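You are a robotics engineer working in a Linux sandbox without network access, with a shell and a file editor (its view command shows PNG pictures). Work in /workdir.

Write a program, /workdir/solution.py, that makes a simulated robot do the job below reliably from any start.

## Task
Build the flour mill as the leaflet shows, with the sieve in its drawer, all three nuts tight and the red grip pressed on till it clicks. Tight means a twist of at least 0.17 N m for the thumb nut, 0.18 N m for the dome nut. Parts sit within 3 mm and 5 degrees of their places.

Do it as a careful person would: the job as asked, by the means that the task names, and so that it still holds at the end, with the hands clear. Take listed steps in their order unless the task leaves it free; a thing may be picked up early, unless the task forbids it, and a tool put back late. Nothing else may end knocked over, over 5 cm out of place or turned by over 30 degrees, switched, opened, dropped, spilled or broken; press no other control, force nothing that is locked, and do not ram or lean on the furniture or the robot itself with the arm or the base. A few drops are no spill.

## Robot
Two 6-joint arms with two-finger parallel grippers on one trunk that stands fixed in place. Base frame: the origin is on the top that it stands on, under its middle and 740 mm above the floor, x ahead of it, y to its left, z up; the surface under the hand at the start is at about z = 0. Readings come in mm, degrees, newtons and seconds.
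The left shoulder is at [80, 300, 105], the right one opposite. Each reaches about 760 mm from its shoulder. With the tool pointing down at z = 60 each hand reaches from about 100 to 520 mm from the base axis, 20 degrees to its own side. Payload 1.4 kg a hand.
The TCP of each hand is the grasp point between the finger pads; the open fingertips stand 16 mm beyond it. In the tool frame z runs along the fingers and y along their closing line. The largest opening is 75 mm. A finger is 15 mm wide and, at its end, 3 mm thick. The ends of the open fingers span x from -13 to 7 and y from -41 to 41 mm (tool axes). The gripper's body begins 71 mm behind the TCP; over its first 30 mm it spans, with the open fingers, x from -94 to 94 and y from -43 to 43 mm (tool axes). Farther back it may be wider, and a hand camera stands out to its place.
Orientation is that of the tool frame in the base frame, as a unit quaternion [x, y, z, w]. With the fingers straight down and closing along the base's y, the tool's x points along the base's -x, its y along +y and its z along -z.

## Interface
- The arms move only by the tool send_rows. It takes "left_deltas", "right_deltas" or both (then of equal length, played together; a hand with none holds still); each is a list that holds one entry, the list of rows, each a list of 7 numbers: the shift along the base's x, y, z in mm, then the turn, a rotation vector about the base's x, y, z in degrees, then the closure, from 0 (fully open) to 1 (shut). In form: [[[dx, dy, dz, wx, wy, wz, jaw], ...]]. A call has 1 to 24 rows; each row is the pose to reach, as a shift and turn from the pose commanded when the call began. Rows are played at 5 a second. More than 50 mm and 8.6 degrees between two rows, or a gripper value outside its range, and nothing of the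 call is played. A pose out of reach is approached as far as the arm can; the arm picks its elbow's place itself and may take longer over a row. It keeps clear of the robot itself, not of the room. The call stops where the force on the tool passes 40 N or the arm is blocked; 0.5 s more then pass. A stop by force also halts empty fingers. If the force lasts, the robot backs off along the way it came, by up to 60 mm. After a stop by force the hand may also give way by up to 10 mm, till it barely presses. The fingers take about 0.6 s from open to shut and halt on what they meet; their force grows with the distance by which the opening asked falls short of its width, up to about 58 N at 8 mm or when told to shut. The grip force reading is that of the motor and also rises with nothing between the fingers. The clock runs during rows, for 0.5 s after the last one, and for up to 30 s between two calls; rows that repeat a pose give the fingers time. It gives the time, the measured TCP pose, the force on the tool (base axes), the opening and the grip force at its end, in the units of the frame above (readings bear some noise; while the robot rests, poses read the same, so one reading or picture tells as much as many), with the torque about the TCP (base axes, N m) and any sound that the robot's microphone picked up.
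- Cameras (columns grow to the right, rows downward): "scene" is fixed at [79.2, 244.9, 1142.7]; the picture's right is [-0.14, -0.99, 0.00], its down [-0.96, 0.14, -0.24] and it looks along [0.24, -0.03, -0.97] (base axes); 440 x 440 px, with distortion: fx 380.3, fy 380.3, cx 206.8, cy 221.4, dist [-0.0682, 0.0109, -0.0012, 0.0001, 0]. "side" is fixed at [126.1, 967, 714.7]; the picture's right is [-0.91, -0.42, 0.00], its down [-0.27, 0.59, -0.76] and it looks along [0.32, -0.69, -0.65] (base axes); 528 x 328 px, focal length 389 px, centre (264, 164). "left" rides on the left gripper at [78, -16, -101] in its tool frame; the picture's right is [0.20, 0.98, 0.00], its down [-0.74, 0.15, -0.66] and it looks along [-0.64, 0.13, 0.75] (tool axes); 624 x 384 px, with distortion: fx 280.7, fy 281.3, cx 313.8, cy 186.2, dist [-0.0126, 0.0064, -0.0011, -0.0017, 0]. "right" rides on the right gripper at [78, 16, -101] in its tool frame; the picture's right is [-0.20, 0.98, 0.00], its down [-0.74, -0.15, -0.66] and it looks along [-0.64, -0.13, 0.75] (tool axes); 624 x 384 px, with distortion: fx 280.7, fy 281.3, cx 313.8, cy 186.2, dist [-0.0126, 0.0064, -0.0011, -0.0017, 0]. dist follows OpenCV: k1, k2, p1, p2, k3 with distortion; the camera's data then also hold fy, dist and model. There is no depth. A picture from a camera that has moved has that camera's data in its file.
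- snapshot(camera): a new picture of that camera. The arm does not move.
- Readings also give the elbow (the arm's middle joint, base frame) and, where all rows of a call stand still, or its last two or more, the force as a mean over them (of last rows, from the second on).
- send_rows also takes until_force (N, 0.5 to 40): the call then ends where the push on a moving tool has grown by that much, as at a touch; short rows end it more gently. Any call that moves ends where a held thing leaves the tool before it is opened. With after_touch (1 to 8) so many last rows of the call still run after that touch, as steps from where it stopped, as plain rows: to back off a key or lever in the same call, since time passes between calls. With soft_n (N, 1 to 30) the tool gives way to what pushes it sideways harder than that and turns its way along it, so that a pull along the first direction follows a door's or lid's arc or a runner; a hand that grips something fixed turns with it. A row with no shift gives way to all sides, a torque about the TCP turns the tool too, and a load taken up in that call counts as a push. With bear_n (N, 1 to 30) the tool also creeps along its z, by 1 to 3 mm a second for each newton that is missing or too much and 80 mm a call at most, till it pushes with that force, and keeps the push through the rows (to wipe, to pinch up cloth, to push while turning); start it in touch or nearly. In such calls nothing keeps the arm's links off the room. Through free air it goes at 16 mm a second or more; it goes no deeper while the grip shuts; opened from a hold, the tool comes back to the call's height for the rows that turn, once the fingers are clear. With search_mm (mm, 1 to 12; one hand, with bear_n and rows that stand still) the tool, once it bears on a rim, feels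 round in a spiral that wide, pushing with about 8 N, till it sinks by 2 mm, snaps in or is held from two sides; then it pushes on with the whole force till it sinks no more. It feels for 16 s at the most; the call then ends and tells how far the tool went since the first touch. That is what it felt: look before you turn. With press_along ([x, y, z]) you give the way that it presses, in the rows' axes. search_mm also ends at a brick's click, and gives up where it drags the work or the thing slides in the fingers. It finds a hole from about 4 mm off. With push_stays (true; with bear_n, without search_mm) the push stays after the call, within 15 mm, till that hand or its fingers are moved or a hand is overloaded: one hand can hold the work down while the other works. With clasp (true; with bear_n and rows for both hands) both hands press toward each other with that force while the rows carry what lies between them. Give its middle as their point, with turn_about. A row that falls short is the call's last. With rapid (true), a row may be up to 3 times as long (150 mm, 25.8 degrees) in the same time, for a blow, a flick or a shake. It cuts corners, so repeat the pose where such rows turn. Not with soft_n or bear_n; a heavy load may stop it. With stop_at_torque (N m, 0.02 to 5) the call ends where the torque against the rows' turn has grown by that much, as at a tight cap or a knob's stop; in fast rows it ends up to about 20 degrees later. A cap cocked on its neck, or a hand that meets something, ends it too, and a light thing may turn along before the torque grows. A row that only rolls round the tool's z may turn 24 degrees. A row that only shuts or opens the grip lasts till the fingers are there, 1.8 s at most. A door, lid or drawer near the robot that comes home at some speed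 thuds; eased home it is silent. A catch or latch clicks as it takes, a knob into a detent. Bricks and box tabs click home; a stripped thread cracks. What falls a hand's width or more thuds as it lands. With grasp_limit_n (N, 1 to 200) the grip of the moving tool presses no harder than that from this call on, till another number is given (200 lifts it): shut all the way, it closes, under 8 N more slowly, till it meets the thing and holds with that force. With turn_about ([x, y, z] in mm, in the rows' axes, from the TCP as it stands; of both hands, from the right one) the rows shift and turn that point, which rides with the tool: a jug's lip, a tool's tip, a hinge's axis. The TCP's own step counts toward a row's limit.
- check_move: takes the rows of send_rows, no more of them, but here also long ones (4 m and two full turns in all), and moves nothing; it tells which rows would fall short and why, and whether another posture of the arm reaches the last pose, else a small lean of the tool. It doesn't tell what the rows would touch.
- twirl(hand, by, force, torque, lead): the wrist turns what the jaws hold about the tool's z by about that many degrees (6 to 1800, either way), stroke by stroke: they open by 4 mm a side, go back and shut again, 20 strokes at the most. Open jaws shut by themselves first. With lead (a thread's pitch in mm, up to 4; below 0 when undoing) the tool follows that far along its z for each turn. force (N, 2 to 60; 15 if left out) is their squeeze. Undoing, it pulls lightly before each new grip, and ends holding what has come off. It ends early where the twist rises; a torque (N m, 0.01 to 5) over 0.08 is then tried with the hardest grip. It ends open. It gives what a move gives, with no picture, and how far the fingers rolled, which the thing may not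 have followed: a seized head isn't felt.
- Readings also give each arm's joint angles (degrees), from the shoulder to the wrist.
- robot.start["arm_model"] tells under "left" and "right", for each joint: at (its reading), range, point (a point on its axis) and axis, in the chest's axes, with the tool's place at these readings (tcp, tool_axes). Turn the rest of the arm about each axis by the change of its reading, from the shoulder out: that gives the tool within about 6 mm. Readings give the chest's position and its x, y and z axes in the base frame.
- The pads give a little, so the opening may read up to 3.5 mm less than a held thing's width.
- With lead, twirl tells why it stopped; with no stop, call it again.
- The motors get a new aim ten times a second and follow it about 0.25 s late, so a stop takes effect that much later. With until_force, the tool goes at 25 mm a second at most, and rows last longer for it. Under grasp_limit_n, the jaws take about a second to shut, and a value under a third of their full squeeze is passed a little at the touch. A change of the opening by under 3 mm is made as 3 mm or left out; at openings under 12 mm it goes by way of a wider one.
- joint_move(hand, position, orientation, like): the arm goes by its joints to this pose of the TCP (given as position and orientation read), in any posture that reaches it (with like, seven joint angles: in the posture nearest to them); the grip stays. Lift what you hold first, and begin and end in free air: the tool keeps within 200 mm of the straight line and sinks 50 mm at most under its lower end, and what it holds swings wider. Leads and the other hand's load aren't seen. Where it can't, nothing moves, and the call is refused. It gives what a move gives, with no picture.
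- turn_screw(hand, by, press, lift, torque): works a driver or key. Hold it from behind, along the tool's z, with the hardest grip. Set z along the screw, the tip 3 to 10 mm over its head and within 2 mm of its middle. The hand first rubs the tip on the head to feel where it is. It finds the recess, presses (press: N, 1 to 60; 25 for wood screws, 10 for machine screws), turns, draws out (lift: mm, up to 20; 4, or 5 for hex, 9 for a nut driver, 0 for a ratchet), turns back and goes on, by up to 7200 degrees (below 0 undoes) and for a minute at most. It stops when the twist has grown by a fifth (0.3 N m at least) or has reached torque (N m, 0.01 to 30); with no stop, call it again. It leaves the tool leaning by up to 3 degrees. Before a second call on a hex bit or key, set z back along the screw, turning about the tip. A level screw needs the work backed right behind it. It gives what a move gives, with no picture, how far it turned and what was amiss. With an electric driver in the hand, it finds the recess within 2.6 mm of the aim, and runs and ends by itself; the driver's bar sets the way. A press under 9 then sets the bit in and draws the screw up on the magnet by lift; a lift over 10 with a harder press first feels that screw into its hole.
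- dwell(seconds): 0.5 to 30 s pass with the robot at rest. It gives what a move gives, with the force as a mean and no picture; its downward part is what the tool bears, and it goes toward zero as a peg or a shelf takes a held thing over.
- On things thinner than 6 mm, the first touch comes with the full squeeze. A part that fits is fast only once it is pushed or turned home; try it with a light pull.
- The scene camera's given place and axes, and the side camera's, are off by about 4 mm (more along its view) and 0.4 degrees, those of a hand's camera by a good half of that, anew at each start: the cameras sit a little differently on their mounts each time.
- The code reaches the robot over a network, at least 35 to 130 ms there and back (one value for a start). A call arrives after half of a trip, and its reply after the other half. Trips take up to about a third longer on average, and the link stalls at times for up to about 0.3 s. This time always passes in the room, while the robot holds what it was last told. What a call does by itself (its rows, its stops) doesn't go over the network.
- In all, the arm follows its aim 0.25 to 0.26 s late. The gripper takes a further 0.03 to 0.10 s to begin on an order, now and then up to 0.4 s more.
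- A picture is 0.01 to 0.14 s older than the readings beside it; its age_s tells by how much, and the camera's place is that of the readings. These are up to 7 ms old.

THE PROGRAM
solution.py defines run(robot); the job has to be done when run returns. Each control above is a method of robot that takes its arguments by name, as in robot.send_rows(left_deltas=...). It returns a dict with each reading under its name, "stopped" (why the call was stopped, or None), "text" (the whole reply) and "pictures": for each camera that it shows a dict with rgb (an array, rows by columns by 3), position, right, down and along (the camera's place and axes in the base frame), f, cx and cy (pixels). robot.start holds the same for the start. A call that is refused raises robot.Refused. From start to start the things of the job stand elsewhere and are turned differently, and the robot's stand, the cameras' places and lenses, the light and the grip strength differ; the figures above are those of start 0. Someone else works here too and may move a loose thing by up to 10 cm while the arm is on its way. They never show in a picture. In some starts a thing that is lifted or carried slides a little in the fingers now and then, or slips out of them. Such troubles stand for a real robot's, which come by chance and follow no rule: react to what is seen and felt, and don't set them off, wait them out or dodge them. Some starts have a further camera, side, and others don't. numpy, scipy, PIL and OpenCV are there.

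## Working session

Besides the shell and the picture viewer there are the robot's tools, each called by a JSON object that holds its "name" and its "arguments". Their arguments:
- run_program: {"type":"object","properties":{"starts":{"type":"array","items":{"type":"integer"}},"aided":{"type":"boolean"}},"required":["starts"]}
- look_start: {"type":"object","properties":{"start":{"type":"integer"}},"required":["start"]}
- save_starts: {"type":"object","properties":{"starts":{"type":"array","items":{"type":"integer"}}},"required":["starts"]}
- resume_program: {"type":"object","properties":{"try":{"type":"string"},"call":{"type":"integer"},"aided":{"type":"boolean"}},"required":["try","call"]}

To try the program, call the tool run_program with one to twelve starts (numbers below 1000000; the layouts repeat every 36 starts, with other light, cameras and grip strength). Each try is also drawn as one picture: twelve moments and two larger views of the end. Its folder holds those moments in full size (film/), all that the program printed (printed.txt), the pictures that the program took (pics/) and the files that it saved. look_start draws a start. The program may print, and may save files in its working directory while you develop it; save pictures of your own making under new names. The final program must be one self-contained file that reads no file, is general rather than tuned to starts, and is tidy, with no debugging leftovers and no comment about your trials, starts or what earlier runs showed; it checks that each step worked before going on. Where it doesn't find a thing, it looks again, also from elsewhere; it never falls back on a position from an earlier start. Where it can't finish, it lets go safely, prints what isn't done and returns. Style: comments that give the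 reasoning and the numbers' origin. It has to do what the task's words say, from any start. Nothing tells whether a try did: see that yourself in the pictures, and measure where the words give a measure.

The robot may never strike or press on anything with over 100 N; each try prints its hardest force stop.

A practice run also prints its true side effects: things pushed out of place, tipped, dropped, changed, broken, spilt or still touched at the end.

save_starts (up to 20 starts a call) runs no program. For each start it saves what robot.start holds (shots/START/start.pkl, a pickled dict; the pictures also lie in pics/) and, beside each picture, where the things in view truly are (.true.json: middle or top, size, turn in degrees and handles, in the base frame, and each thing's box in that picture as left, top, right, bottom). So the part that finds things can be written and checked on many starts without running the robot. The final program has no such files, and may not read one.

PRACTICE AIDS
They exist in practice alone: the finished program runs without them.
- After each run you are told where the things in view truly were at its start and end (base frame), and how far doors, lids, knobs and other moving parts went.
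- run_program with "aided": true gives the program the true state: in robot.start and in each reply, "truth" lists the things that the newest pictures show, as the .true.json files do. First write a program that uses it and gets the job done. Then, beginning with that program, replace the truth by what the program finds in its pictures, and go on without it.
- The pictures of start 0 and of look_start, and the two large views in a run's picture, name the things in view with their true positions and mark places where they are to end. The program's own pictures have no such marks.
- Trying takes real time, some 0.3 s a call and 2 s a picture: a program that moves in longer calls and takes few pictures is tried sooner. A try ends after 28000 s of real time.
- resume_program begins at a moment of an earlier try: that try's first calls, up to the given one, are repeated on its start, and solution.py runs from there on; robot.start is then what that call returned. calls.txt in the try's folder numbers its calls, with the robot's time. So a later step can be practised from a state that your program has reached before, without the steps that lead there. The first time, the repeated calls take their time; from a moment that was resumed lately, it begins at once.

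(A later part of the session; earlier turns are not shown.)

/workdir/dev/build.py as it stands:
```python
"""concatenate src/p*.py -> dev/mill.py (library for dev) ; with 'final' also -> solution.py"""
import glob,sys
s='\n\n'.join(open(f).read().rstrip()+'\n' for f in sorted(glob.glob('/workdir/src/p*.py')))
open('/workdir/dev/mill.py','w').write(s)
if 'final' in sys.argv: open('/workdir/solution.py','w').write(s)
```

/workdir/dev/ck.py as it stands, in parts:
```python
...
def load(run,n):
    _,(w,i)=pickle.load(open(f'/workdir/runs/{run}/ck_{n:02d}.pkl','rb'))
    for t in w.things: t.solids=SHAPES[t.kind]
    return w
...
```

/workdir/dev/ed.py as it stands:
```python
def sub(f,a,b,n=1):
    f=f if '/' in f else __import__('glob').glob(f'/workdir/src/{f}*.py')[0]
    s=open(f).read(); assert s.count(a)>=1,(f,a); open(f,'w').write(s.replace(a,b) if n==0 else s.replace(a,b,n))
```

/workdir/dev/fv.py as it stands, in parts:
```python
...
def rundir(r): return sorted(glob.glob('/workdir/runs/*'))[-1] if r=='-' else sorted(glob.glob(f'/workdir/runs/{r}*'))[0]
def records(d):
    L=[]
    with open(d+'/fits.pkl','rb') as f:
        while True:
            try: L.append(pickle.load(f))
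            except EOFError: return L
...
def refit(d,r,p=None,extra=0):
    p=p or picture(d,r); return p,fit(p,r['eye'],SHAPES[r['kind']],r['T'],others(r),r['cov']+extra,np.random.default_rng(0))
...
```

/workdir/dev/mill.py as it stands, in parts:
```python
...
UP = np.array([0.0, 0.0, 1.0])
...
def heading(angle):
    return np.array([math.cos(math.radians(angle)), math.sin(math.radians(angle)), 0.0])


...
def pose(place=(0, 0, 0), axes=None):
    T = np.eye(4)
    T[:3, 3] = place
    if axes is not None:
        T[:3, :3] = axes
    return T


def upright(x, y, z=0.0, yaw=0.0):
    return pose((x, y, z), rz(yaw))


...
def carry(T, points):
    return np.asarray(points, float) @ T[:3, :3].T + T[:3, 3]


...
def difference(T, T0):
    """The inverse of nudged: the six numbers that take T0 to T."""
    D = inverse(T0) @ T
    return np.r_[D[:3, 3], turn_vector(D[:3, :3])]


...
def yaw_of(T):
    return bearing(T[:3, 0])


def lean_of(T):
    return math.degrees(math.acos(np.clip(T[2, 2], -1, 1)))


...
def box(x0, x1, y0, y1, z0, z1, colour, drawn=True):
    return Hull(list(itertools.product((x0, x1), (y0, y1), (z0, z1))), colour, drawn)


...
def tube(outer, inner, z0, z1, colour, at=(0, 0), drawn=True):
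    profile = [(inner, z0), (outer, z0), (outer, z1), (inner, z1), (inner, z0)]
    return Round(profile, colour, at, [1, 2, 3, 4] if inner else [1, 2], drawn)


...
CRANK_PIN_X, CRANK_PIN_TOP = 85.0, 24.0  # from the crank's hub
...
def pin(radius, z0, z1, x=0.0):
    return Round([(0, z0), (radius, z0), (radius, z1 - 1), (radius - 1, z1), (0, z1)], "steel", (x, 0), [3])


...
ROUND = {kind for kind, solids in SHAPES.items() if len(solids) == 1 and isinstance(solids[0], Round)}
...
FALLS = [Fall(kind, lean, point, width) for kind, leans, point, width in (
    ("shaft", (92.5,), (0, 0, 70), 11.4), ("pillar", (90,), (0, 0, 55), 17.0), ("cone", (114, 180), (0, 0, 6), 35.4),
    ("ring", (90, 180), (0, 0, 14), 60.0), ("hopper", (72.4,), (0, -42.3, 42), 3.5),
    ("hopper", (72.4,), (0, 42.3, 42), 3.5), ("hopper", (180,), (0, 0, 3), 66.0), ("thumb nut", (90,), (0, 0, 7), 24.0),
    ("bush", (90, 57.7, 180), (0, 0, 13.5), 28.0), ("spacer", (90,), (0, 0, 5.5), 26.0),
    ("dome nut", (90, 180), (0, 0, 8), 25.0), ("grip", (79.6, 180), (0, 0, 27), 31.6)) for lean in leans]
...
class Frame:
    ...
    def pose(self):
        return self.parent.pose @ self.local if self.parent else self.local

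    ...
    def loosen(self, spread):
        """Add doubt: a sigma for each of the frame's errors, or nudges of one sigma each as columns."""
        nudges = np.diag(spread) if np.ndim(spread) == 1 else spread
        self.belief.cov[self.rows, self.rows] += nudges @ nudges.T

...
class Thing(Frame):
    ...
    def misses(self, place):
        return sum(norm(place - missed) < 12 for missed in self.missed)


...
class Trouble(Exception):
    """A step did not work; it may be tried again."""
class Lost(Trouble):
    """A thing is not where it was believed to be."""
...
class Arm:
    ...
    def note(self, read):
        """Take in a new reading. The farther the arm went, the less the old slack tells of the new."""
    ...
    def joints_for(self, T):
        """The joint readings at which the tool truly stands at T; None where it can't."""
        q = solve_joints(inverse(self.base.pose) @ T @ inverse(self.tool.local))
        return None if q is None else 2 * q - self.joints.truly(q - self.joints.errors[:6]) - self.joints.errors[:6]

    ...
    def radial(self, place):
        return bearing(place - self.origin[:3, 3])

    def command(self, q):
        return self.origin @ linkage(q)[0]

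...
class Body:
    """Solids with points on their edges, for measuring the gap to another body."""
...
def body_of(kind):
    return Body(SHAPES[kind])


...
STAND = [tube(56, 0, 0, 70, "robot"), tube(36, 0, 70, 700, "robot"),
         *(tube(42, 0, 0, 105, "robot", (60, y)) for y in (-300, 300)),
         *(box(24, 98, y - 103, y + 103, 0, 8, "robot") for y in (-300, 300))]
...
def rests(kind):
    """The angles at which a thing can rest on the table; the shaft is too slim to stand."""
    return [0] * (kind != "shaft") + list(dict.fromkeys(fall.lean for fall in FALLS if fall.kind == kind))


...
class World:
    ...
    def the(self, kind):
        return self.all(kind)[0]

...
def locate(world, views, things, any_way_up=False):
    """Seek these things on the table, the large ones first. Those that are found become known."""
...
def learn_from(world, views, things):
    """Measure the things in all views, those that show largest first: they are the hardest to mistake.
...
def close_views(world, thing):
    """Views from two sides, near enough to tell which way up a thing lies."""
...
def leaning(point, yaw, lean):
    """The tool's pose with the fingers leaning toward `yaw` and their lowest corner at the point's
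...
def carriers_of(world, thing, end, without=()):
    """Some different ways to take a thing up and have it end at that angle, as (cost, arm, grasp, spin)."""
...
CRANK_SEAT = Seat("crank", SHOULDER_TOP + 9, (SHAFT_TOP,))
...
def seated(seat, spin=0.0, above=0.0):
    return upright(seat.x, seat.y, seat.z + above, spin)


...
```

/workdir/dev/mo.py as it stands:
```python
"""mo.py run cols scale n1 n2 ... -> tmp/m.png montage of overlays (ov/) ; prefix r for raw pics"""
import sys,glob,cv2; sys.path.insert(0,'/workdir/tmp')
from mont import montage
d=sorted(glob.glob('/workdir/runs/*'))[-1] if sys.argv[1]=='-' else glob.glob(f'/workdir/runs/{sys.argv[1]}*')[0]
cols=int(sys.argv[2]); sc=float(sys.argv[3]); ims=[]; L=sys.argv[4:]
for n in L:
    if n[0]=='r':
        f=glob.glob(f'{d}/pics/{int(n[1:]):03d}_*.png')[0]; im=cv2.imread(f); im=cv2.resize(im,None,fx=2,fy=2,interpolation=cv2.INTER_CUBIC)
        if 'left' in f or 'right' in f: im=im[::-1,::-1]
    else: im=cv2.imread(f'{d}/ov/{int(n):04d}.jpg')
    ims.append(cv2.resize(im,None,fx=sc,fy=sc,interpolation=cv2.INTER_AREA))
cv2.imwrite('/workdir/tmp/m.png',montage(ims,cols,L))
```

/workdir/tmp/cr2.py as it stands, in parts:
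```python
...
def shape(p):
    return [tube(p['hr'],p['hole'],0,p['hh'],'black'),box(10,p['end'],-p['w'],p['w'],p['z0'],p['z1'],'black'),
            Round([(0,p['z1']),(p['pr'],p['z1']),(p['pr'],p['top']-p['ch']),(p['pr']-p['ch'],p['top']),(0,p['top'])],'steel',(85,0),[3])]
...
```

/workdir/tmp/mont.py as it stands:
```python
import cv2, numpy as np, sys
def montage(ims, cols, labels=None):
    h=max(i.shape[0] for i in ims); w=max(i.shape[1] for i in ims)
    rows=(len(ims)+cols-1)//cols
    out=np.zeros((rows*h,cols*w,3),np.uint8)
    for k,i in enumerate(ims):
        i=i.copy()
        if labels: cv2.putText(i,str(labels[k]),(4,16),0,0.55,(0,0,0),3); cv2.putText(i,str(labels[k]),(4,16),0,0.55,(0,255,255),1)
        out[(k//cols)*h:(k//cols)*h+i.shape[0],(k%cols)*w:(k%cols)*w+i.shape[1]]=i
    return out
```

View /workdir/tmp/m.png

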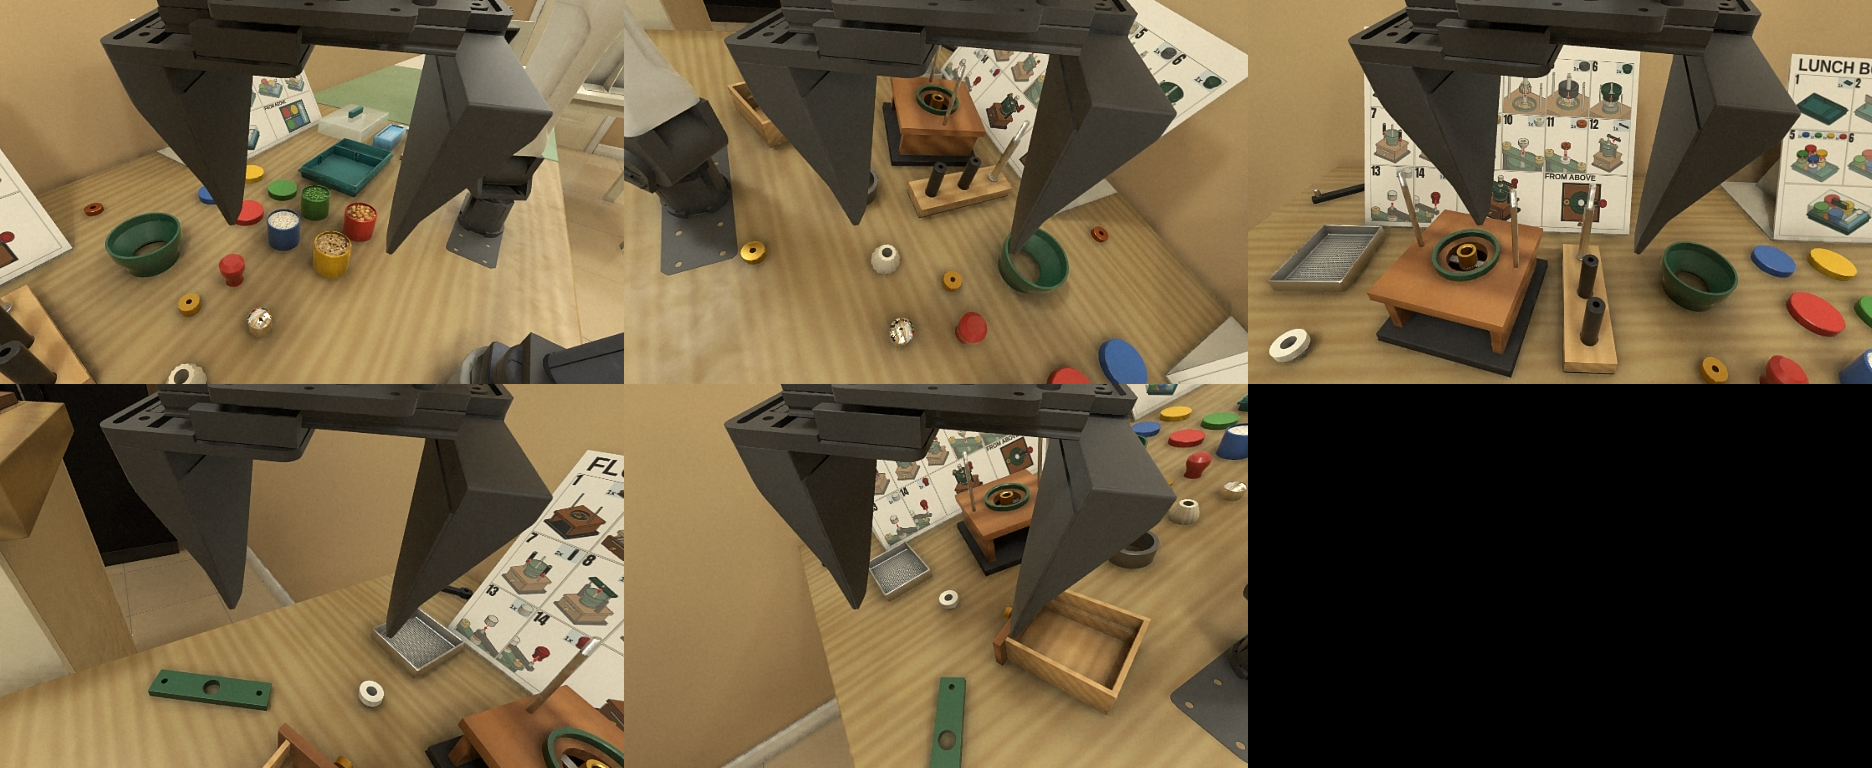

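```bash
cd /workdir; export PYTHONPATH=$PYTHONPATH:/workdir/tmp:/workdir/dev:/workdir/src OMP_NUM_THREADS=1
for s in 22 24; do python3 dev/short.py runs/049_start$s/log.txt | grep -B11 "TROUBLE the fingers missed the crank" | cut -c1-170; echo; done; python3 dev/short.py runs/049_start21/log.txt | grep -B42 "TROUBLE the grip does not" | cut -c1-150
```

```text
1116 r1 d 0,0,0 got -0.2,-0.1,0.2 z237 w23.8 F0,-1,0  
1117 r24 d 306,545,26 r78/78 got 305,544,28 z265 w23.8 F1,0,1  
1118 r3 d -5.5,11,1.4 r2/2 got -5.4,11,0.5 z265 w23.8 F0,-1,-1  
1119 L crank n27 e.61 s3 d1.9 | dome nut n55 e.50 s2 d1.0
1120 r6 d -1.4,0.6,-41 got -0.1,1.4,-43 z222 w23.8 F2,1,0 until_force:14 
1121 L bridge n109 e.76 f.68 s8 d1.5 | crank n235 e.56 f.73 s17 d1.6
1122 r3 d -1.8,-1.3,-10 got -0.8,-2,-10 z212 w23.8 F4,2,1 until_force:14 
1123 L bridge n157 e.79 f.68 s3 d0.8 | crank WIDE n178 e.48 f.69 s8 d3.2
1124 r5 d -16,13,-5.7 r15/14 got -16,14,-6.1 z206 w23.8 F2,0,0  
1125 r2 d -0.5,-1.5,-0.4 got -1.2,-1.7,-0.9 z205 w23.8 F2,1,0  
1126 r1 d 0,0,0 got -0.7,-0.4,-1.5 z203 w0.0c F0,0,-1  
 * TROUBLE the fingers missed the crank's pin

771 r5 d 0.6,0.7,-39 got 0.6,1,-35 z214 w24.1 F0,0,1 until_force:14 
772 L bridge n121 e.67 f.41 s8 d1.9 | crank WIDE n268 e.62 f.69 s4 d2.5
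773 r3 d -5.3,-1.2,-12 r4/4 got -5.2,-1.3,-15 z200 w24.1 F1,0,1 until_force:14 
774 L bridge n147 e.86 f.48 s1 d0.5 | crank WIDE n197 e.52 f.68 s21 d7.7
775 r3 d -12,-6.4,-8.5 r8/8 got -10,-7.3,-5.5 z194 w24.1 F1,0,0  
776 r2 d -1.1,1.2,-3.6 got -2.4,1.4,-3.6 z190 w24.1 F1,0,0  
777 r2 d 1.3,-0.1,0.1 got 1,0.7,-0.7 z190 w24.1 F0,0,1  
778 r2 d 0.2,-0.6,0.5 got 0.5,-0.5,0 z190 w24.1 F0,0,1  
779 r2 d -0.1,-0.2,0.5 got 0,0,0 z190 w24.1 F0,0,1  
780 r2 d -0.1,-0.2,0.5 got 0,-0.2,0.1 z190 w24.1 F0,1,1  
781 r1 d 0,0,0 got -0.1,-0.7,-0.5 z189 w0.0c F0,1,-1  
 * TROUBLE the fingers missed the crank's pin

825 l2 d 1.4,-3.5,0.5 r19/19 got 1.8,-1.5,0.2 z210 w37.0 F-1,1,-1 rapid:True 
826 L crank n320 e.61 f.62 s5 d0.9 | bridge n173 e.75 f.62 s1 d0.8 | hopper BAD n76 e.29 f.25 s4 d0.8
 * crank at 0.9 True
827 l3 d 2.1,3.2,29 got 1.4,1.7,31 z241 w37.0 F-2,1,-2  
--- done pointing the crank t=1382 cpu 4 | case at [410.0, 48.0, 85.0] y-173.0 t0; crank rel(2,2,175) y1 t1
== checkpoint 20 call 827 real 1345s 364 MB
=== 20 the grip
 * way grip 1.3 left 45 [(0.1)]
828 l1 d 0,0,0 got 0.6,-0.1,-0.8 z240 w48.0 F-1,1,-1  
829 l24 d -113,-340,-125 r100/100 got -114,-341,-119 z122 w48.0 F2,-6,2  
830 l3 d -1.1,2.3,-12 r2/2 got -1.5,2.9,-17 z105 w48.0 F-1,-2,1  
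831 L grip n105 e.77 f.57 s11 d4.3
832 l5 d 3,-0.2,-36 got 1.9,0.2,-40 z65 w48.0 F1,-2,0 until_force:14 
833 L grip n137 e.82 f.38 s6 d2.4
834 l3 d 0.7,0.3,-19 got 1.6,1.2,-18 z47 w48.0 F0,-2,0 until_force:14 
835 L grip n137 e.76 f.30 s1 d1.5
836 l2 d -0.4,-2.2,-0.7 got 0,-2.4,3 z50 w48.0 F0,2,0  
837 l2 d -0.5,0.3,-4 got 0,-0.3,-2.1 z48 w48.0 F0,0,0  
838 l1 d 0,0,0 got -0.4,-0.4,-0.5 z47 w29.5c F0,-1,0  
839 L grip n120 e.82 f.31 s1 d1.3
840 l4 d 1,1.2,33 got 0.9,2.7,23 z70 w29.5c F-1,2,-1  
841 L grip n122 e.79 f.40 s0 d1.0
842 l2 d 0.6,2.8,6 got 0.3,0.6,14 z84 w29.5c F0,1,-1  
843 L grip n122 e.79 f.45 s0 d0.9
844 l24 d 29,329,172 r22/22 got 30,330,173 z256 w29.5c F-1,0,0  
845 L crank n217 e.63 f.63 s8 d2.5 | bridge n151 e.77 f.56 s5 d1.5 | hopper n66 e.67 f.57 s1 d0.4 | grip n122 e.85 f.53 s0 d0.5
846 l2 d -2.7,-3.2,-6.4 got -1.8,-2.5,-9.8 z246 w29.5c F2,0,2  
847 L crank WIDE n210 e.60 f.58 s5 d3.2 | bridge n186 e.69 f.44 s7 d1.2 | hopper n119 e.70 f.38 s6 d1.0 | grip n123 e.84 f.51 s0 d0.5
848 l3 d -0.7,-5.9,-2.8 r5/4 got -1.7,-6.6,-1.1 z245 w29.5c F0,1,-2  
849 l2 d 0.7,1.3,-2.3 got 0.9,0.8,-1 z244 w29.5c F0,0,0  
 * aligned [0.3 -0 3.8 0 -0.5 0.4]
850 l11 d 0,0,-14 r0/2 got -0.3,-1.8,-5.9 z238 w29.5c F0,-1,4  
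 * sank to [3.1 -2.1 -1.7 -0.3 -2 0.1]
851 l6 d 0,0,10 got -0.5,2,3.6 z242 w29.5c F1,0,0  
852 l24 d -6.2,6,-14 r4/2 got 0.4,2.1,-11 z231 w29.5c F2,-1,2  
853 l6 d 6.2,-6,4 r4/2 got 0.3,-1.4,-0.9 z230 w29.5c F1,0,1  
 * felt [0.8 -0.9 -10.8 -0.1 -0.2 0.2]
854 l3 d 0,0,-5.1 got 0.3,-1.3,-1.4 z228 w29.5c F0,0,2  
855 L case n64 e.67 f.45 s3 d0.9 | crank WIDE n182 e.62 f.58 s6 d4.1 | bridge n198 e.73 f.61 s4 d1.5 | grip n116 e.86 f.56 s0 d0.8
 * end [5.1 -1.2 -2.7 2 -3 1.4]
856 l4 d 1.5,0.7,13 got 0.2,2.3,1.2 z230 w29.5c F0,1,-3  
857 l4 d 1.8,0.3,22 r4/5 got 3.1,4.5,14 z244 w29.5c F1,0,-6  
 * TROUBLE the grip does not go on
```

```bash
cd /workdir; export PYTHONPATH=$PYTHONPATH:/workdir/tmp:/workdir/dev:/workdir/src OMP_NUM_THREADS=1
python dev/mo.py 049_start21 3 0.5 845 847 855; cp tmp/m.png tmp/m1.png; python dev/mo.py 049_start24 3 0.5 770 772 774; cp tmp/m.png tmp/m2.png;  python dev/mo.py 049_start22 3 0.5 1119 1121 1123; python - <<'E'
import cv2,numpy as np
a=[cv2.imread(f'/workdir/tmp/{n}.png') for n in ('m1','m2','m')]; w=min(x.shape[1] for x in a); cv2.imwrite('/workdir/tmp/m.png',np.vstack([x[:,:w] for x in a]))
E
```

```text
(no output)
```

View /workdir/tmp/m.png

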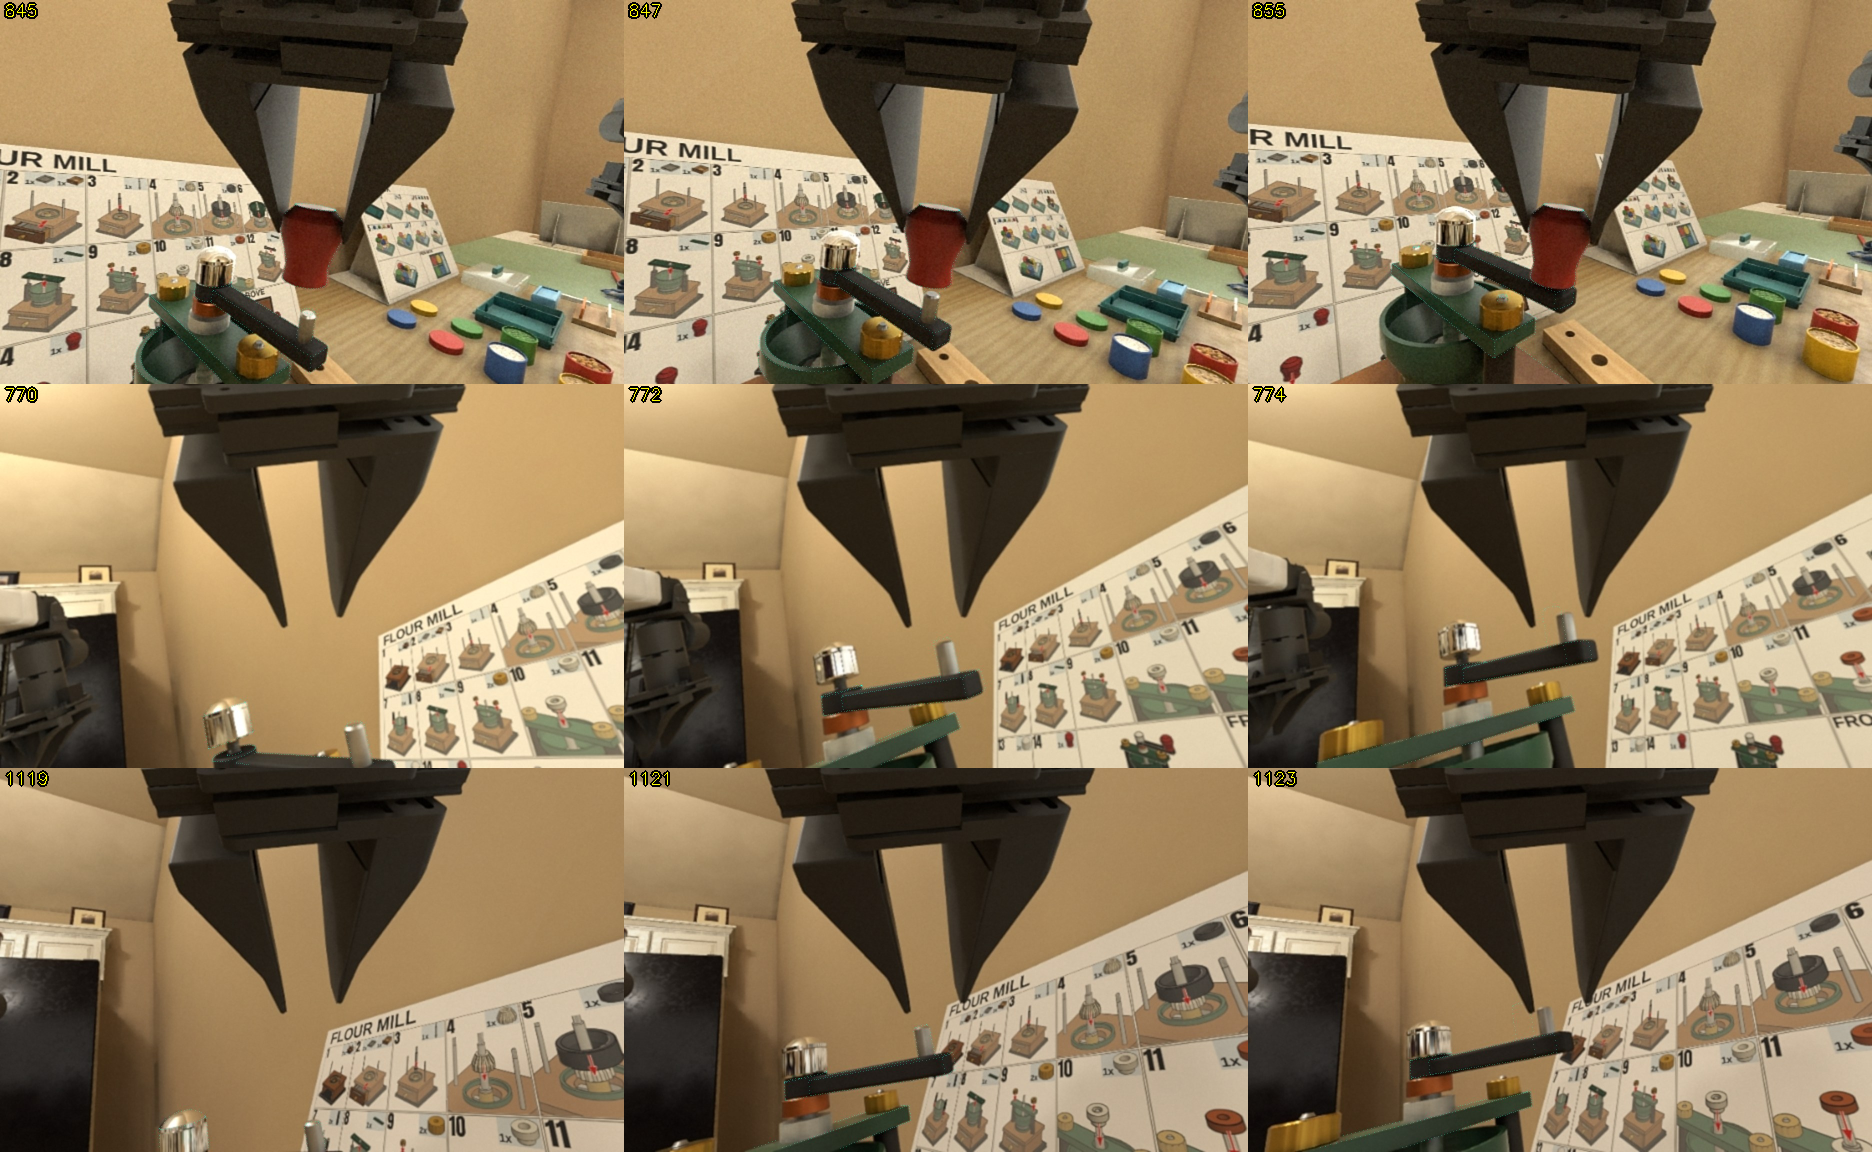

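```bash
cd /workdir; export PYTHONPATH=$PYTHONPATH:/workdir/tmp:/workdir/dev:/workdir/src OMP_NUM_THREADS=1
python3 dev/short.py runs/049_start22/log.txt | grep -B48 "TROUBLE the spacer does not" | grep -E "\*| L " | cut -c1-170; echo; python3 dev/short.py runs/049_start23/log.txt | grep -B12 -A8 "TROUBLE the thumb nut has shifted" | cut -c1-150;  echo; python3 dev/short.py runs/049_start24/log.txt | grep -B22 -A3 "TROUBLE the case is not" | cut -c1-150
```

```text
687 L spacer n111 e.90 f.19 s0 d1.3
689 L case n22 e.73 f.77 s1 d0.7 | bridge n148 e.71 f.79 s0 d1.0 | spacer n109 e.90 f.59 s2 d1.2 | shaft n75 e.64 s0 d0.5
692 L case n25 e.80 f.82 s1 d0.9 | bridge n170 e.76 f.77 s2 d0.9 | hopper n126 e.91 f.64 s1 d1.2 | spacer n109 e.88 f.54 s1 d0.9 | shaft WIDE n57 e.65 s2 d3.1
 * aligned [0.2 0.4 2.1 0.2 -0.1 -0.1]
 * sank to [2.4 0.3 2.2 0.1 -2.4 -0.1]
 * felt [1 0.1 1.7 0.2 -2.3 -0.1]
702 L case n24 e.69 f.62 s1 d0.5 | bridge n169 e.75 f.80 s1 d1.0 | hopper n127 e.91 f.61 s1 d1.0 | spacer n108 e.87 f.56 s1 d0.9 | shaft n57 e.63 s1 d1.0
 * aligned [1.6 0.4 2.9 0 -0.4 1]
 * sank to [3.5 -0.2 2.4 -0.2 -2.7 1]
 * felt [3.3 0.5 2.4 -0.2 -2.8 1.2]
714 L case n23 e.79 f.86 s0 d0.3 | bridge n169 e.76 f.77 s1 d1.1 | spacer n108 e.91 f.56 s1 d1.2 | shaft WIDE n44 e.68 s1 d3.3
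 * aligned [1.5 0.7 5.2 0.3 -1.3 -0.4]
 * sank to [3.5 0.5 4.7 0 -3.4 -0.6]
 * felt [3.6 0.3 4.4 -0.1 -3.6 -0.6]
 * TROUBLE the spacer does not go on

518 L rack n227 e.83 f.23 s2 d1.7 | thumb nut n102 e.72 f.58 s5 d1.6
519 r5 d 0,0.6,-37 got 1.1,1.2,-36 z50 w39.8 F0,0,1 until_force:14 ['stops so far: 1']
520 L rack n260 e.82 f.21 s2 d0.7 | thumb nut n116 e.72 f.44 s3 d1.1
521 r3 d 0.2,-0.2,-19 got 0,-0.2,-20 z30 w39.8 F0,0,1 until_force:14 ['stops so far: 1']
522 L rack n241 e.84 f.21 s4 d1.1 | thumb nut n122 e.68 f.35 s4 d1.0
523 r2 d 0.7,0.6,-3.6 got 1.1,0.5,-3.5 z26 w39.8 F0,1,1  ['stops so far: 1']
524 r1 d 0,0,0 got -0.3,0.2,-0.4 z26 w23.7c F-1,0,0  ['stops so far: 1']
525 L thumb nut n104 e.65 f.31 s1 d1.2
526 r4 d 0.4,-1.3,30 got -3,-1.2,24 z50 w23.7c F-1,1,-1  ['stops so far: 1']
527 L thumb nut n104 e.65 f.28 s0 d1.1
528 r2 d -3.2,-1.2,6.1 got -3,-1.3,6.5 z56 w23.7c F0,1,0  ['stops so far: 1']
529 L thumb nut n104 e.72 f.31 s0 d1.1
 * TROUBLE the thumb nut has shifted too far in the fingers
 in fit_part bring | truth:
 * spot thumb nut right [230 20] 60 0.1 lean 0
530 r24 d -168,252,-3 r45/45 got -166,251,2.5 z59 w23.7c F0,1,0  ['stops so far: 1']
531 L case n590 e.62 f.64 s5 d2.5 | thumb nut n104 e.82 f.51 s1 d0.8
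532 r5 d -0.1,-0.3,-25 got -0.5,-1,-25 z34 w23.7c F0,1,0  ['stops so far: 1']
533 r3 d 1.9,3.2,-4 got 1.8,3.2,-3.6 z30 w23.7c F-1,-1,1  ['stops so far: 1']
534 r3 d 0,0,-5 got 2,3.6,0.1 z30 w23.7c F0,0,5  ['stops so far: 1']
535 r2 d -0.2,0.6,5.3 got -0.5,0.4,0.3 z30 w23.7c F1,0,-1  ['stops so far: 1']

54 r1 d 0,0,0 got 0,0,0 z240 w75.1 F0,0,0  
55 r24 d 155,621,-41 r83/83 got 156,617,-40 z200 w75.1 F0,0,1  
56 r6 d -1.1,-0.3,-42 r7/7 got -1,2.9,-42 z158 w75.1 F0,-1,0  
57 L case n606 e.66 f.51 s1 d1.4 | drawer n204 e.45 f.56 s6 d1.6 | bridge n147 e.85 f.63 s4 d1.6
58 r5 d -1.1,1.8,-35 got -1.5,2.4,-40 z118 w75.1 F2,2,1 until_force:14 
59 L case n697 e.65 f.57 s1 d0.9 | drawer n175 e.53 f.56 s6 d1.4
60 r3 d -0.1,0.2,-15 got -0.8,0.9,-15 z102 w75.1 F2,1,0 until_force:14 
61 L case n755 e.63 f.68 s1 d0.7 | drawer n175 e.49 f.51 s2 d0.5
62 r2 d 0,0.3,-6.7 got 0.3,0.2,-5.4 z97 w75.1 F1,0,0  
63 r2 d 0.6,0.2,-1.6 got 0.3,0.5,-0.2 z97 w75.1 F2,1,0  
64 r1 d 0,0,0 got 0.1,-0.7,-0.2 z96 w69.6c F-2,-2,0  
65 r4 d 0,0,26 r0/2 got 1,-0.8,2.7 z99 w69.6c F-3,-2,-8  
 * case [-0.1 3.5 -0] -87 -24
66 r12 d -2,-0.9,0 r32/28 got -5.3,-3.4,0.9 z100 w68.5c F3,1,-5  
67 L case BAD n753 e.32 f.59 s6 d4.0 | drawer BAD n142 e.35 f.25 s10 d3.7 | bridge n196 e.84 f.73 s6 d2.8
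 * case [3.3 7.4 -0] -60 -24
68 r12 d 1.5,1.6,0 r33/25 got 4.5,3.6,25 z125 w0.0c F0,-1,0  STOP8 stopped in row 8 (right hand): the held thing left the tool; the commanded pose is 
69 r2 d 0,0,0 got 0.1,0,-0.1 z125 w0.0c F0,0,0  
70 r1 d 0,0,0 got -0.4,0.2,0.6 z126 w74.7 F-1,-1,-1  
71 L case BAD n739 e.34 f.49 s6 d9.0 | drawer BAD n268 e.42 f.38 s15 d4.5 | bridge n160 e.57 f.67 s4 d2.2
72 r6 d 0.3,-1.3,60 got 0.8,-0.9,60 z185 w74.7 F-2,-2,-4  
73 L case BAD n432 e.34 f.50 s7 d7.6 | drawer n364 e.49 f.48 s13 d3.0
 * TROUBLE the case is not where it was
 in fit_drawer make_site shift_case | truth: case at [311.0, 58.0, 85.0] y-115.0 t0
74 r2 d 1,0.7,-0.4 got 1.2,0.3,0.3 z186 w74.7 F-1,0,0  
75 r1 d 0,0,0 got 0,0,0 z186 w74.7 F0,0,0  
```

```bash
cd /workdir; export PYTHONPATH=$PYTHONPATH:/workdir/tmp:/workdir/dev:/workdir/src OMP_NUM_THREADS=1
python - <<'E'
from ed import sub
sub('p20','CRANK_PIN_X, CRANK_PIN_TOP = 85.0, 24.0','CRANK_PIN_X, CRANK_PIN_TOP = 85.0, 23.0')
sub('p20','''tube(12, 4.0, 0, 10, "black"), box(10, 96, -7, 7, 0, 8, "black"),
              pin(4, 8, CRANK_PIN_TOP, CRANK_PIN_X)]''','''tube(12, 3.8, 0, 11, "black"), box(10, 95.5, -6.8, 6.8, 0, 8.5, "black"),
              pin(4, 8.5, CRANK_PIN_TOP, CRANK_PIN_X)]''')
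sub('p87','''np.array([CRANK_PIN_X, 0, 12.5]) + heading(yaw) * lean / 12''','''np.array([CRANK_PIN_X, 0, 12.0]) + heading(yaw) * lean / 9''')
sub('p87','''    crank.loosen([0.5, 0.5, 0.5, 3, 3, 4])''','''    crank.loosen([0.5, 0.5, 0.5, 0.5, 3, 4])''')
sub('p87','''round(lean_of(crank.local), 1), crank''','''difference(crank.local, seated(CRANK_SEAT, yaw_of(crank.local)))[3:], crank''')
sub('p87','''    if lean_of(crank.local) > 4:''','''    if abs(crank.local[2, 0]) > math.sin(math.radians(4)):  # half of its droop when it is loose''')
sub('p80','''[:2, 3]) < 4.5:
            return
''','''[:2, 3]) < (8 if thing.kind in ROUND else 4.5):
            return
''')
sub('p60','''# The hands keep out of the space behind the left arm, where a counter stands, and off the back wall.
ROOM = [box(-300, -20, 380, 900, 0, 400, "room"), box(695, 750, -800, 800, 0, 600, "room")]
''','''WALL = box(695, 750, -800, 800, 0, 600, "room")
# Behind the left arm a counter, with things on it, begins where the table ends.
COUNTER = box(-300, 15, 0, 500, 0, 450, "room")
''')
sub('p60','''        self.obstacles = [(Body([solid], 14.0), np.eye(4)) for solid in STAND[:2] + STAND[4:] + ROOM]
''','''        self.table_end = pose((0, 415, 0))  # to the left, the table reaches past the arm's plate at least
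        self.obstacles = [(Body([solid], 14.0), np.eye(4)) for solid in (*STAND[:2], *STAND[4:], WALL)]
        self.obstacles.append((Body([COUNTER], 14.0), self.table_end))
''')
sub('p64','''    kit = [carry(t.pose, body_of(t.kind).points)[:, :2] for t in world.things if t.kind != "leaflet"]
    world.field = ConvexHull(np.vstack(kit)).equations
''','''    kit = np.vstack([carry(t.pose, body_of(t.kind).points)[:, :2] for t in world.things if t.kind != "leaflet"])
    world.field = ConvexHull(kit).equations
    world.table_end[1, 3] = max(world.table_end[1, 3], kit[:, 1].max() + 20)
''')
sub('p64','''    """Views from two sides, near enough to tell which way up a thing lies."""''','''    """Views from two sides, near enough to tell which way up and which way round a thing lies."""''')
sub('p64','''        for turn in (-55, 55):
            for height, lean, share in ((25, 15, 1), (60, 25, 0.7), (110, 35, 0.4)):
                q = arm.joints_for(leaning(top + UP * height, arm.radial(top) + turn * share, lean))
''','''        for side in (-1, 1):
            for height, back, lean, turn in ((25, 0, 15, 55), (60, 0, 25, 40), (110, 0, 35, 22), (25, 60, 40, 15),
                                             (25, 110, 40, 15), (60, 170, 40, 15)):
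                yaw = arm.radial(top) + side * turn
                q = arm.joints_for(leaning(top + UP * height - heading(yaw) * back, yaw, lean))
''')
sub('p64','''        if learn_from(world, views[-10:], world.things)[thing] > 1 and thing.misses(last) < 2:
            world.note("found", thing.kind, "where it was")
            return True
        locate(world, views, [thing], any_way_up=True)
        if thing.known and rests(thing.kind) != [0]:
''','''        if learn_from(world, views[-10:], world.things)[thing] > 1:
            if thing.misses(last) < 2:
                world.note("found", thing.kind, "where it was")
                return True
            views += close_views(world, thing)  # it shows there, yet it keeps being missed
        locate(world, views, [thing], any_way_up=True)
        if thing.known and thing.kind in {"crank", *(fall.kind for fall in FALLS)}:
''')
sub('p75','''        raise Trouble(f"neither hand gets at the {thing.kind}")
    T, (_, arm''','''        raise Lost(thing, "seems to lie where neither hand gets at it")
    T, (_, arm''')
E
python dev/build.py; cat > tmp/q.py <<'E'
from ck import *
w=load('049_start20',16); t=w.the('crank'); a=w.builder; w.shunned=[]
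class V:
    def __init__(s,w,a): pass
mill.View=V
Arm.go=lambda s,q: print('go',s.side,q.round(),s.command(q)[:3,3]); Arm.park=lambda s:None
print(len(close_views(w,t)))
t.local=upright(646,591,0,128)
for c in carriers_of(w,t,0): print(round(c[0],1),c[1].side,c[2].pose[:3,3],round(180-lean_of(c[2].pose)))
E
python tmp/q.py; cat > tmp/q2.py <<'E'
from fv import *
for run,ns in (('049_start24',(772,774)),('049_start22',(923,1016,1121,1123)),('049_start21',(845,847))):
    d=rundir(run); L=records(d)
    for n in ns:
        r=next(r for r in L if r['n']==n and r['kind']=='crank'); p,F=refit(d,r); print(run,n,r['wide'],'old %.2f'%r['edge'],r['nudge'],'new %.2f'%F.edge,F.nudge)
E
python tmp/q2.py
```

```text
go left [ 34.  49.  42.  49. -10. -13.] [557.2 609.7 119.8]
go left [26. 49. 42. 49. 14. 16.] [575.3 579.6 120.3]
2
0.9 left [85.   9.  27.1] 45
1.2 left [89.5  7.8 27.1] 45
049_start24 772 True old 0.62 [ 2.1 -1.2  0.6  3.9 -0.9 -1.7] new 0.67 [ 0.8 -0.3  0.1  2.8 -0.9 -1.2]
049_start24 774 True old 0.52 [ 6.9 -3.3 -0.3 -1.8  0.  -6.9] new 0.64 [ 3.7 -2.3 -1.  -3.5  0.  -1.6]
049_start22 923 False old 0.69 [ 2.4 -0.2  1.3  1.6  2.6  1.5] new 0.71 [ 2.7 -0.3  1.   0.4  2.5  1.4]
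049_start22 1016 False old 0.66 [ 1.5  0.7  1.1  5.6  0.7 -0.4] new 0.72 [ 1.1  1.1  0.7  4.7  0.7 -0.2]
049_start22 1121 False old 0.56 [ 1.2 -0.6  0.9  1.1 -0.2 -0.6] new 0.65 [ 1.1 -0.6  0.8 -0.  -0.2 -0.8]
049_start22 1123 True old 0.48 [  2.8  -0.7   1.5  -1.1   0.1 -13.7] new 0.48 [ 2.6 -1.4  0.5 -2.6  0.3 -2.3]
049_start21 845 False old 0.63 [ 1.5  1.9  0.8  0.2 -0.2  0.2] new 0.68 [ 1.6  2.1  0.3 -0.1 -0.3  0.2]
049_start21 847 True old 0.60 [ 2.4 -1.   1.9 -4.3  0.3 -0.1] new 0.69 [ 2.1  1.1  0.  -3.6 -0.2 -0.7]
```

```bash
cd /workdir; export PYTHONPATH=$PYTHONPATH:/workdir/tmp:/workdir/dev:/workdir/src OMP_NUM_THREADS=1
(timeout 280 python dev/fake.py 24 | tail -3) & (timeout 280 python dev/fake.py 32 | tail -3); wait; free -m
```

```text
Trying again: the cone seems to lie where neither hand gets at it.
24 OK cpu 227 sim 964 calls 542 pics 203 relays ['crank/l'] sites ['6.8:[316.  58.]-91>[316.  58.]-178'] 2 hard [('hopper', 2.6, 'r'), ('crank', inf, 'l'), ('dome nut', 2.3, 'r')] ['the drawer 11', 'the ring 158', 'the crank 20'] 
               total        used        free      shared  buff/cache   available
Mem:            3984         374        3367          13         491        3609
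Swap:              0           0           0
Traceback (most recent call last):
  File "/workdir/dev/mill.py", line 3107, in insist
    return step(world)
  File "/workdir/dev/mill.py", line 2495, in fit_part
    arm, spin = bring(world, thing, seat, turns)
                ~~~~~^^^^^^^^^^^^^^^^^^^^^^^^^^^
  File "/workdir/dev/mill.py", line 2482, in bring
    arm = fetch(world, thing, plan)
  File "/workdir/dev/mill.py", line 2262, in fetch
    relay(world, thing, wanted)
    ~~~~~^^^^^^^^^^^^^^^^^^^^^^
  File "/workdir/dev/mill.py", line 2188, in relay
    return relay(world, thing, wanted, reserved, patience - 1)
  File "/workdir/dev/mill.py", line 2188, in relay
    return relay(world, thing, wanted, reserved, patience - 1)
  File "/workdir/dev/mill.py", line 2190, in relay
    raise Lost(thing, "seems to lie where neither hand gets at it")
mill.Lost: the cone seems to lie where neither hand gets at it

During handling of the above exception, another exception occurred:

Traceback (most recent call last):
  File "/workdir/dev/fake.py", line 102, in <module>
    try: insist(w,step)
         ~~~~~~^^^^^^^^
  File "/workdir/dev/mill.py", line 3114, in insist
    recover(world, trouble)
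    ~~~~~~~^^^^^^^^^^^^^^^^
  File "/workdir/dev/mill.py", line 3098, in recover
    if not search(world, thing):
           ~~~~~~^^^^^^^^^^^^^^
  File "/workdir/dev/mill.py", line 1819, in search
    views = [View(world, nearest)]
             ~~~~^^^^^^^^^^^^^^^^
  File "/workdir/dev/mill.py", line 1481, in __init__
    self.world, self.picture = world, world.snapshot(arm)
                                      ~~~~~~~~~~~~~~^^^^^
  File "/workdir/dev/mill.py", line 1359, in snapshot
    picture = Picture(self.call("snapshot", camera=camera)["pictures"][camera])
                      ~~~~~~~~~^^^^^^^^^^^^^^^^^^^^^^^^^^^
  File "/workdir/dev/mill.py", line 1328, in call
    reply = getattr(self.robot, name)(**arguments)
            ~~~~~~~^^^^^^^^^^^^^^^^^^
AttributeError: 'Fake' object has no attribute 'snapshot'
```

```bash
cd /workdir; export PYTHONPATH=$PYTHONPATH:/workdir/tmp:/workdir/dev:/workdir/src OMP_NUM_THREADS=1
cat dev/dbg.py dev/hard.py; sed -n 60,125p dev/fake.py; grep -h "^32\|^24" tmp/all_*.txt | cut -c1-400
```

```text
"""dbg.py layout : fake run till it fails, pickles the world to tmp/dbg.pkl"""
from fake import *
n=int(sys.argv[1]); World.note=lambda s,*a:print('   ',*a) if a[0] in('spot','way','site') else None
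w=world_for(n)
for name,step in list(steps(w))[1:]:
    try: step(w)
    except Trouble as e: print('FAIL',name,e); break
w.robot=None; w.cam=None; pickle.dump(w,open('/workdir/tmp/dbg.pkl','wb'))
"""hard.py kind : why can't it be picked in tmp/dbg.pkl"""
from ck import *
w=pickle.load(open('/workdir/tmp/dbg.pkl','rb')); kind=sys.argv[1]
print([(t.kind,t.place[:2].round().tolist()) for t in w.things if t.known and not t.parent])
for th in [t for t in w.loose() if t.kind==kind]:
  for arm in w.arms.values():
    sp=Space(arm,[th],alone=True); R=[]
    for g in grasps(kind,True):
        for spin in spins(kind) if kind in ROUND else (0,):
            c,qs=joint_cost(arm,[lifted(th.pose@spun(spin)@g.pose,h) for h in PICK_HEIGHTS])
            if c<math.inf:
                gs=[sp.gap(q,opened(g.width,8),tips=False) for q in qs]; k=int(np.argmin(gs)); R.append((round(gs[k],1),g,spin,qs[k],k))
    R.sort(key=lambda r:-r[0]); print(th.place,arm.side,len(R))
    for gap,g,spin,q,k in R[:4]: print('  ',gap,'lean',round(180-lean_of(g.pose)),'h',k,q.round(),why(sp,q,opened(g.width,8)))
    except FileNotFoundError:
        things,clutter=pickle.load(open('/workdir/tmp/lay36.pkl','rb'))[n]
        things=list(things)+[('leaflet',upright(528,y)) for y in(-210,215)]
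    seen={}
    for k,T in things:
        if k in TALL or k not in SHAPES: continue
        th=w.all(k)[seen.get(k,0)]; seen[k]=seen.get(k,0)+1; th.put(None,T,lying(k,1,1)); show(w,th,True)
    if not w.the('rack').known:
        s=[T[:3,3] for k,T in things if k=='shaft'][0]; ps=sorted((T[:3,3] for k,T in things if k=='pillar'),key=lambda p:norm(p-s))
        r=w.the('rack'); r.put(None,upright(ps[0][0],ps[0][1],0,bearing(s-ps[1])-90),lying('rack',1,1)); show(w,r,True)
    w.clutter=[(Body([tube(r,0,0,46,'clutter')],10.0),T) for r,T in clutter]
    kit=[carry(t.pose,body_of(t.kind).points)[:,:2] for t in w.things if t.kind!='leaflet' and t.known]; w.field=ConvexHull(np.vstack(kit)).equations
    for t in w.things:
        if not t.known and t.kind!='leaflet':
            sp=free_spots(w,t,(),0); t.put(None,sp[len(sp)//2][1],lying(t.kind,1,1)); t.known=True
    return w
CHECK='-c' in sys.argv
if __name__=='__main__':
    V='-v' in sys.argv
    for n in [int(a) for a in sys.argv[1:] if a[0]!='-']:
        notes=[]
        World.note=(lambda s,*a:print('   ',*a)) if V else (lambda s,*a:notes.append(a))
        w=world_for(n); t0=time.process_time(); slow=[]; res='OK'
        for name,step in list(steps(w))[1:]:
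            t1=time.process_time()
            if V: print(name)
            th=getattr(step,'keywords',{}).get('thing') or (w.the('grip') if name=='the grip' else None)
            if '-f' in sys.argv and th and rests(th.kind)!=[0]:
                rg=np.random.default_rng(n*100+len(notes)); ls=[l for l in rests(th.kind) if l]; l=ls[rg.integers(len(ls))]
                sp=Space(w.builder,[th],alone=True)
                for _ in range(500):
                    T=upright(rg.uniform(150,480),rg.uniform(-200,450),0,rg.uniform(0,360))@resting(th.kind,l)
                    if sp.gap_of(body_of(th.kind),T,20)>3: break
                lay(th,T,1,1); k0=len(notes)
                try: insist(w,step); r='ok'
                except Trouble as e: r='FAIL '+str(e)
                print('  ',name,l,T[:2,3],round(bearing(T[:3,1])-90),r,f'cpu {time.process_time()-t1:.0f}',[f'{a[2][0]}{a[-1]}' if a[0]=='spot' else str(a[1]) for a in notes[k0:] if a[0] in('spot','TROUBLE')],[a[3:5] for a in notes[k0:] if a[0]=='way'][-1:],flush=True)
                if r!='ok':
                    for a in w.arms.values(): a.held=None
                    seat=getattr(step,'keywords',{}).get('seat')
                    if seat: th.put(w.the(seat.on),seated(seat,0,seat.thread),np.ones(6))
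                continue
            try: insist(w,step)
            except Trouble as e:
                res=f'FAIL {name}: {e} in '+' '.join(f.name for f in traceback.extract_tb(e.__traceback__)[1:]); break
            if time.process_time()-t1>8: slow.append(f'{name} {time.process_time()-t1:.0f}')
        print(n,res,f'cpu {time.process_time()-t0:.0f} sim {w.robot.t:.0f} calls {w.robot.n} pics {w.robot.pics}','relays',[a[1]+'/'+a[2][0] for a in notes if a[0]=='spot'],'sites',[f'{a[1]}:{a[2]}{a[3]}>{a[5]}{a[6]}' for a in notes if a[0]=='site'][:1],sum(a[0]=='site' for a in notes),'hard',[(a[1],float(a[2]),a[3][0]) for a in notes if a[0]=='way' and (a[2]>9 or a[3]=='right')],slow,w.robot.hits or '',flush=True)
24 OK cpu 96 sim 937 calls 538 pics 203 relays ['crank/l'] sites ['6.8:[316.  58.]-91>[316.  58.]-178'] 2 hard [('hopper', 2.6, 'r'), ('crank', inf, 'l'), ('dome nut', 2.3, 'r')] ['the drawer 11', 'the bridge 12', 'the crank 22'] 
32 FAIL the cone: neither hand gets at the cone in fit_part bring fetch relay relay relay cpu 106 sim 253 calls 150 pics 72 relays ['ring/l', 'drawer/l', 'thumb nut/l', 'bush/r'] sites ['21.6:[431.9 471.5]2>[335.9 407.5]-121'] 4 hard [('drawer', inf, 'l'), ('cone', inf, 'l')] ['the drawer 40'] 
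```

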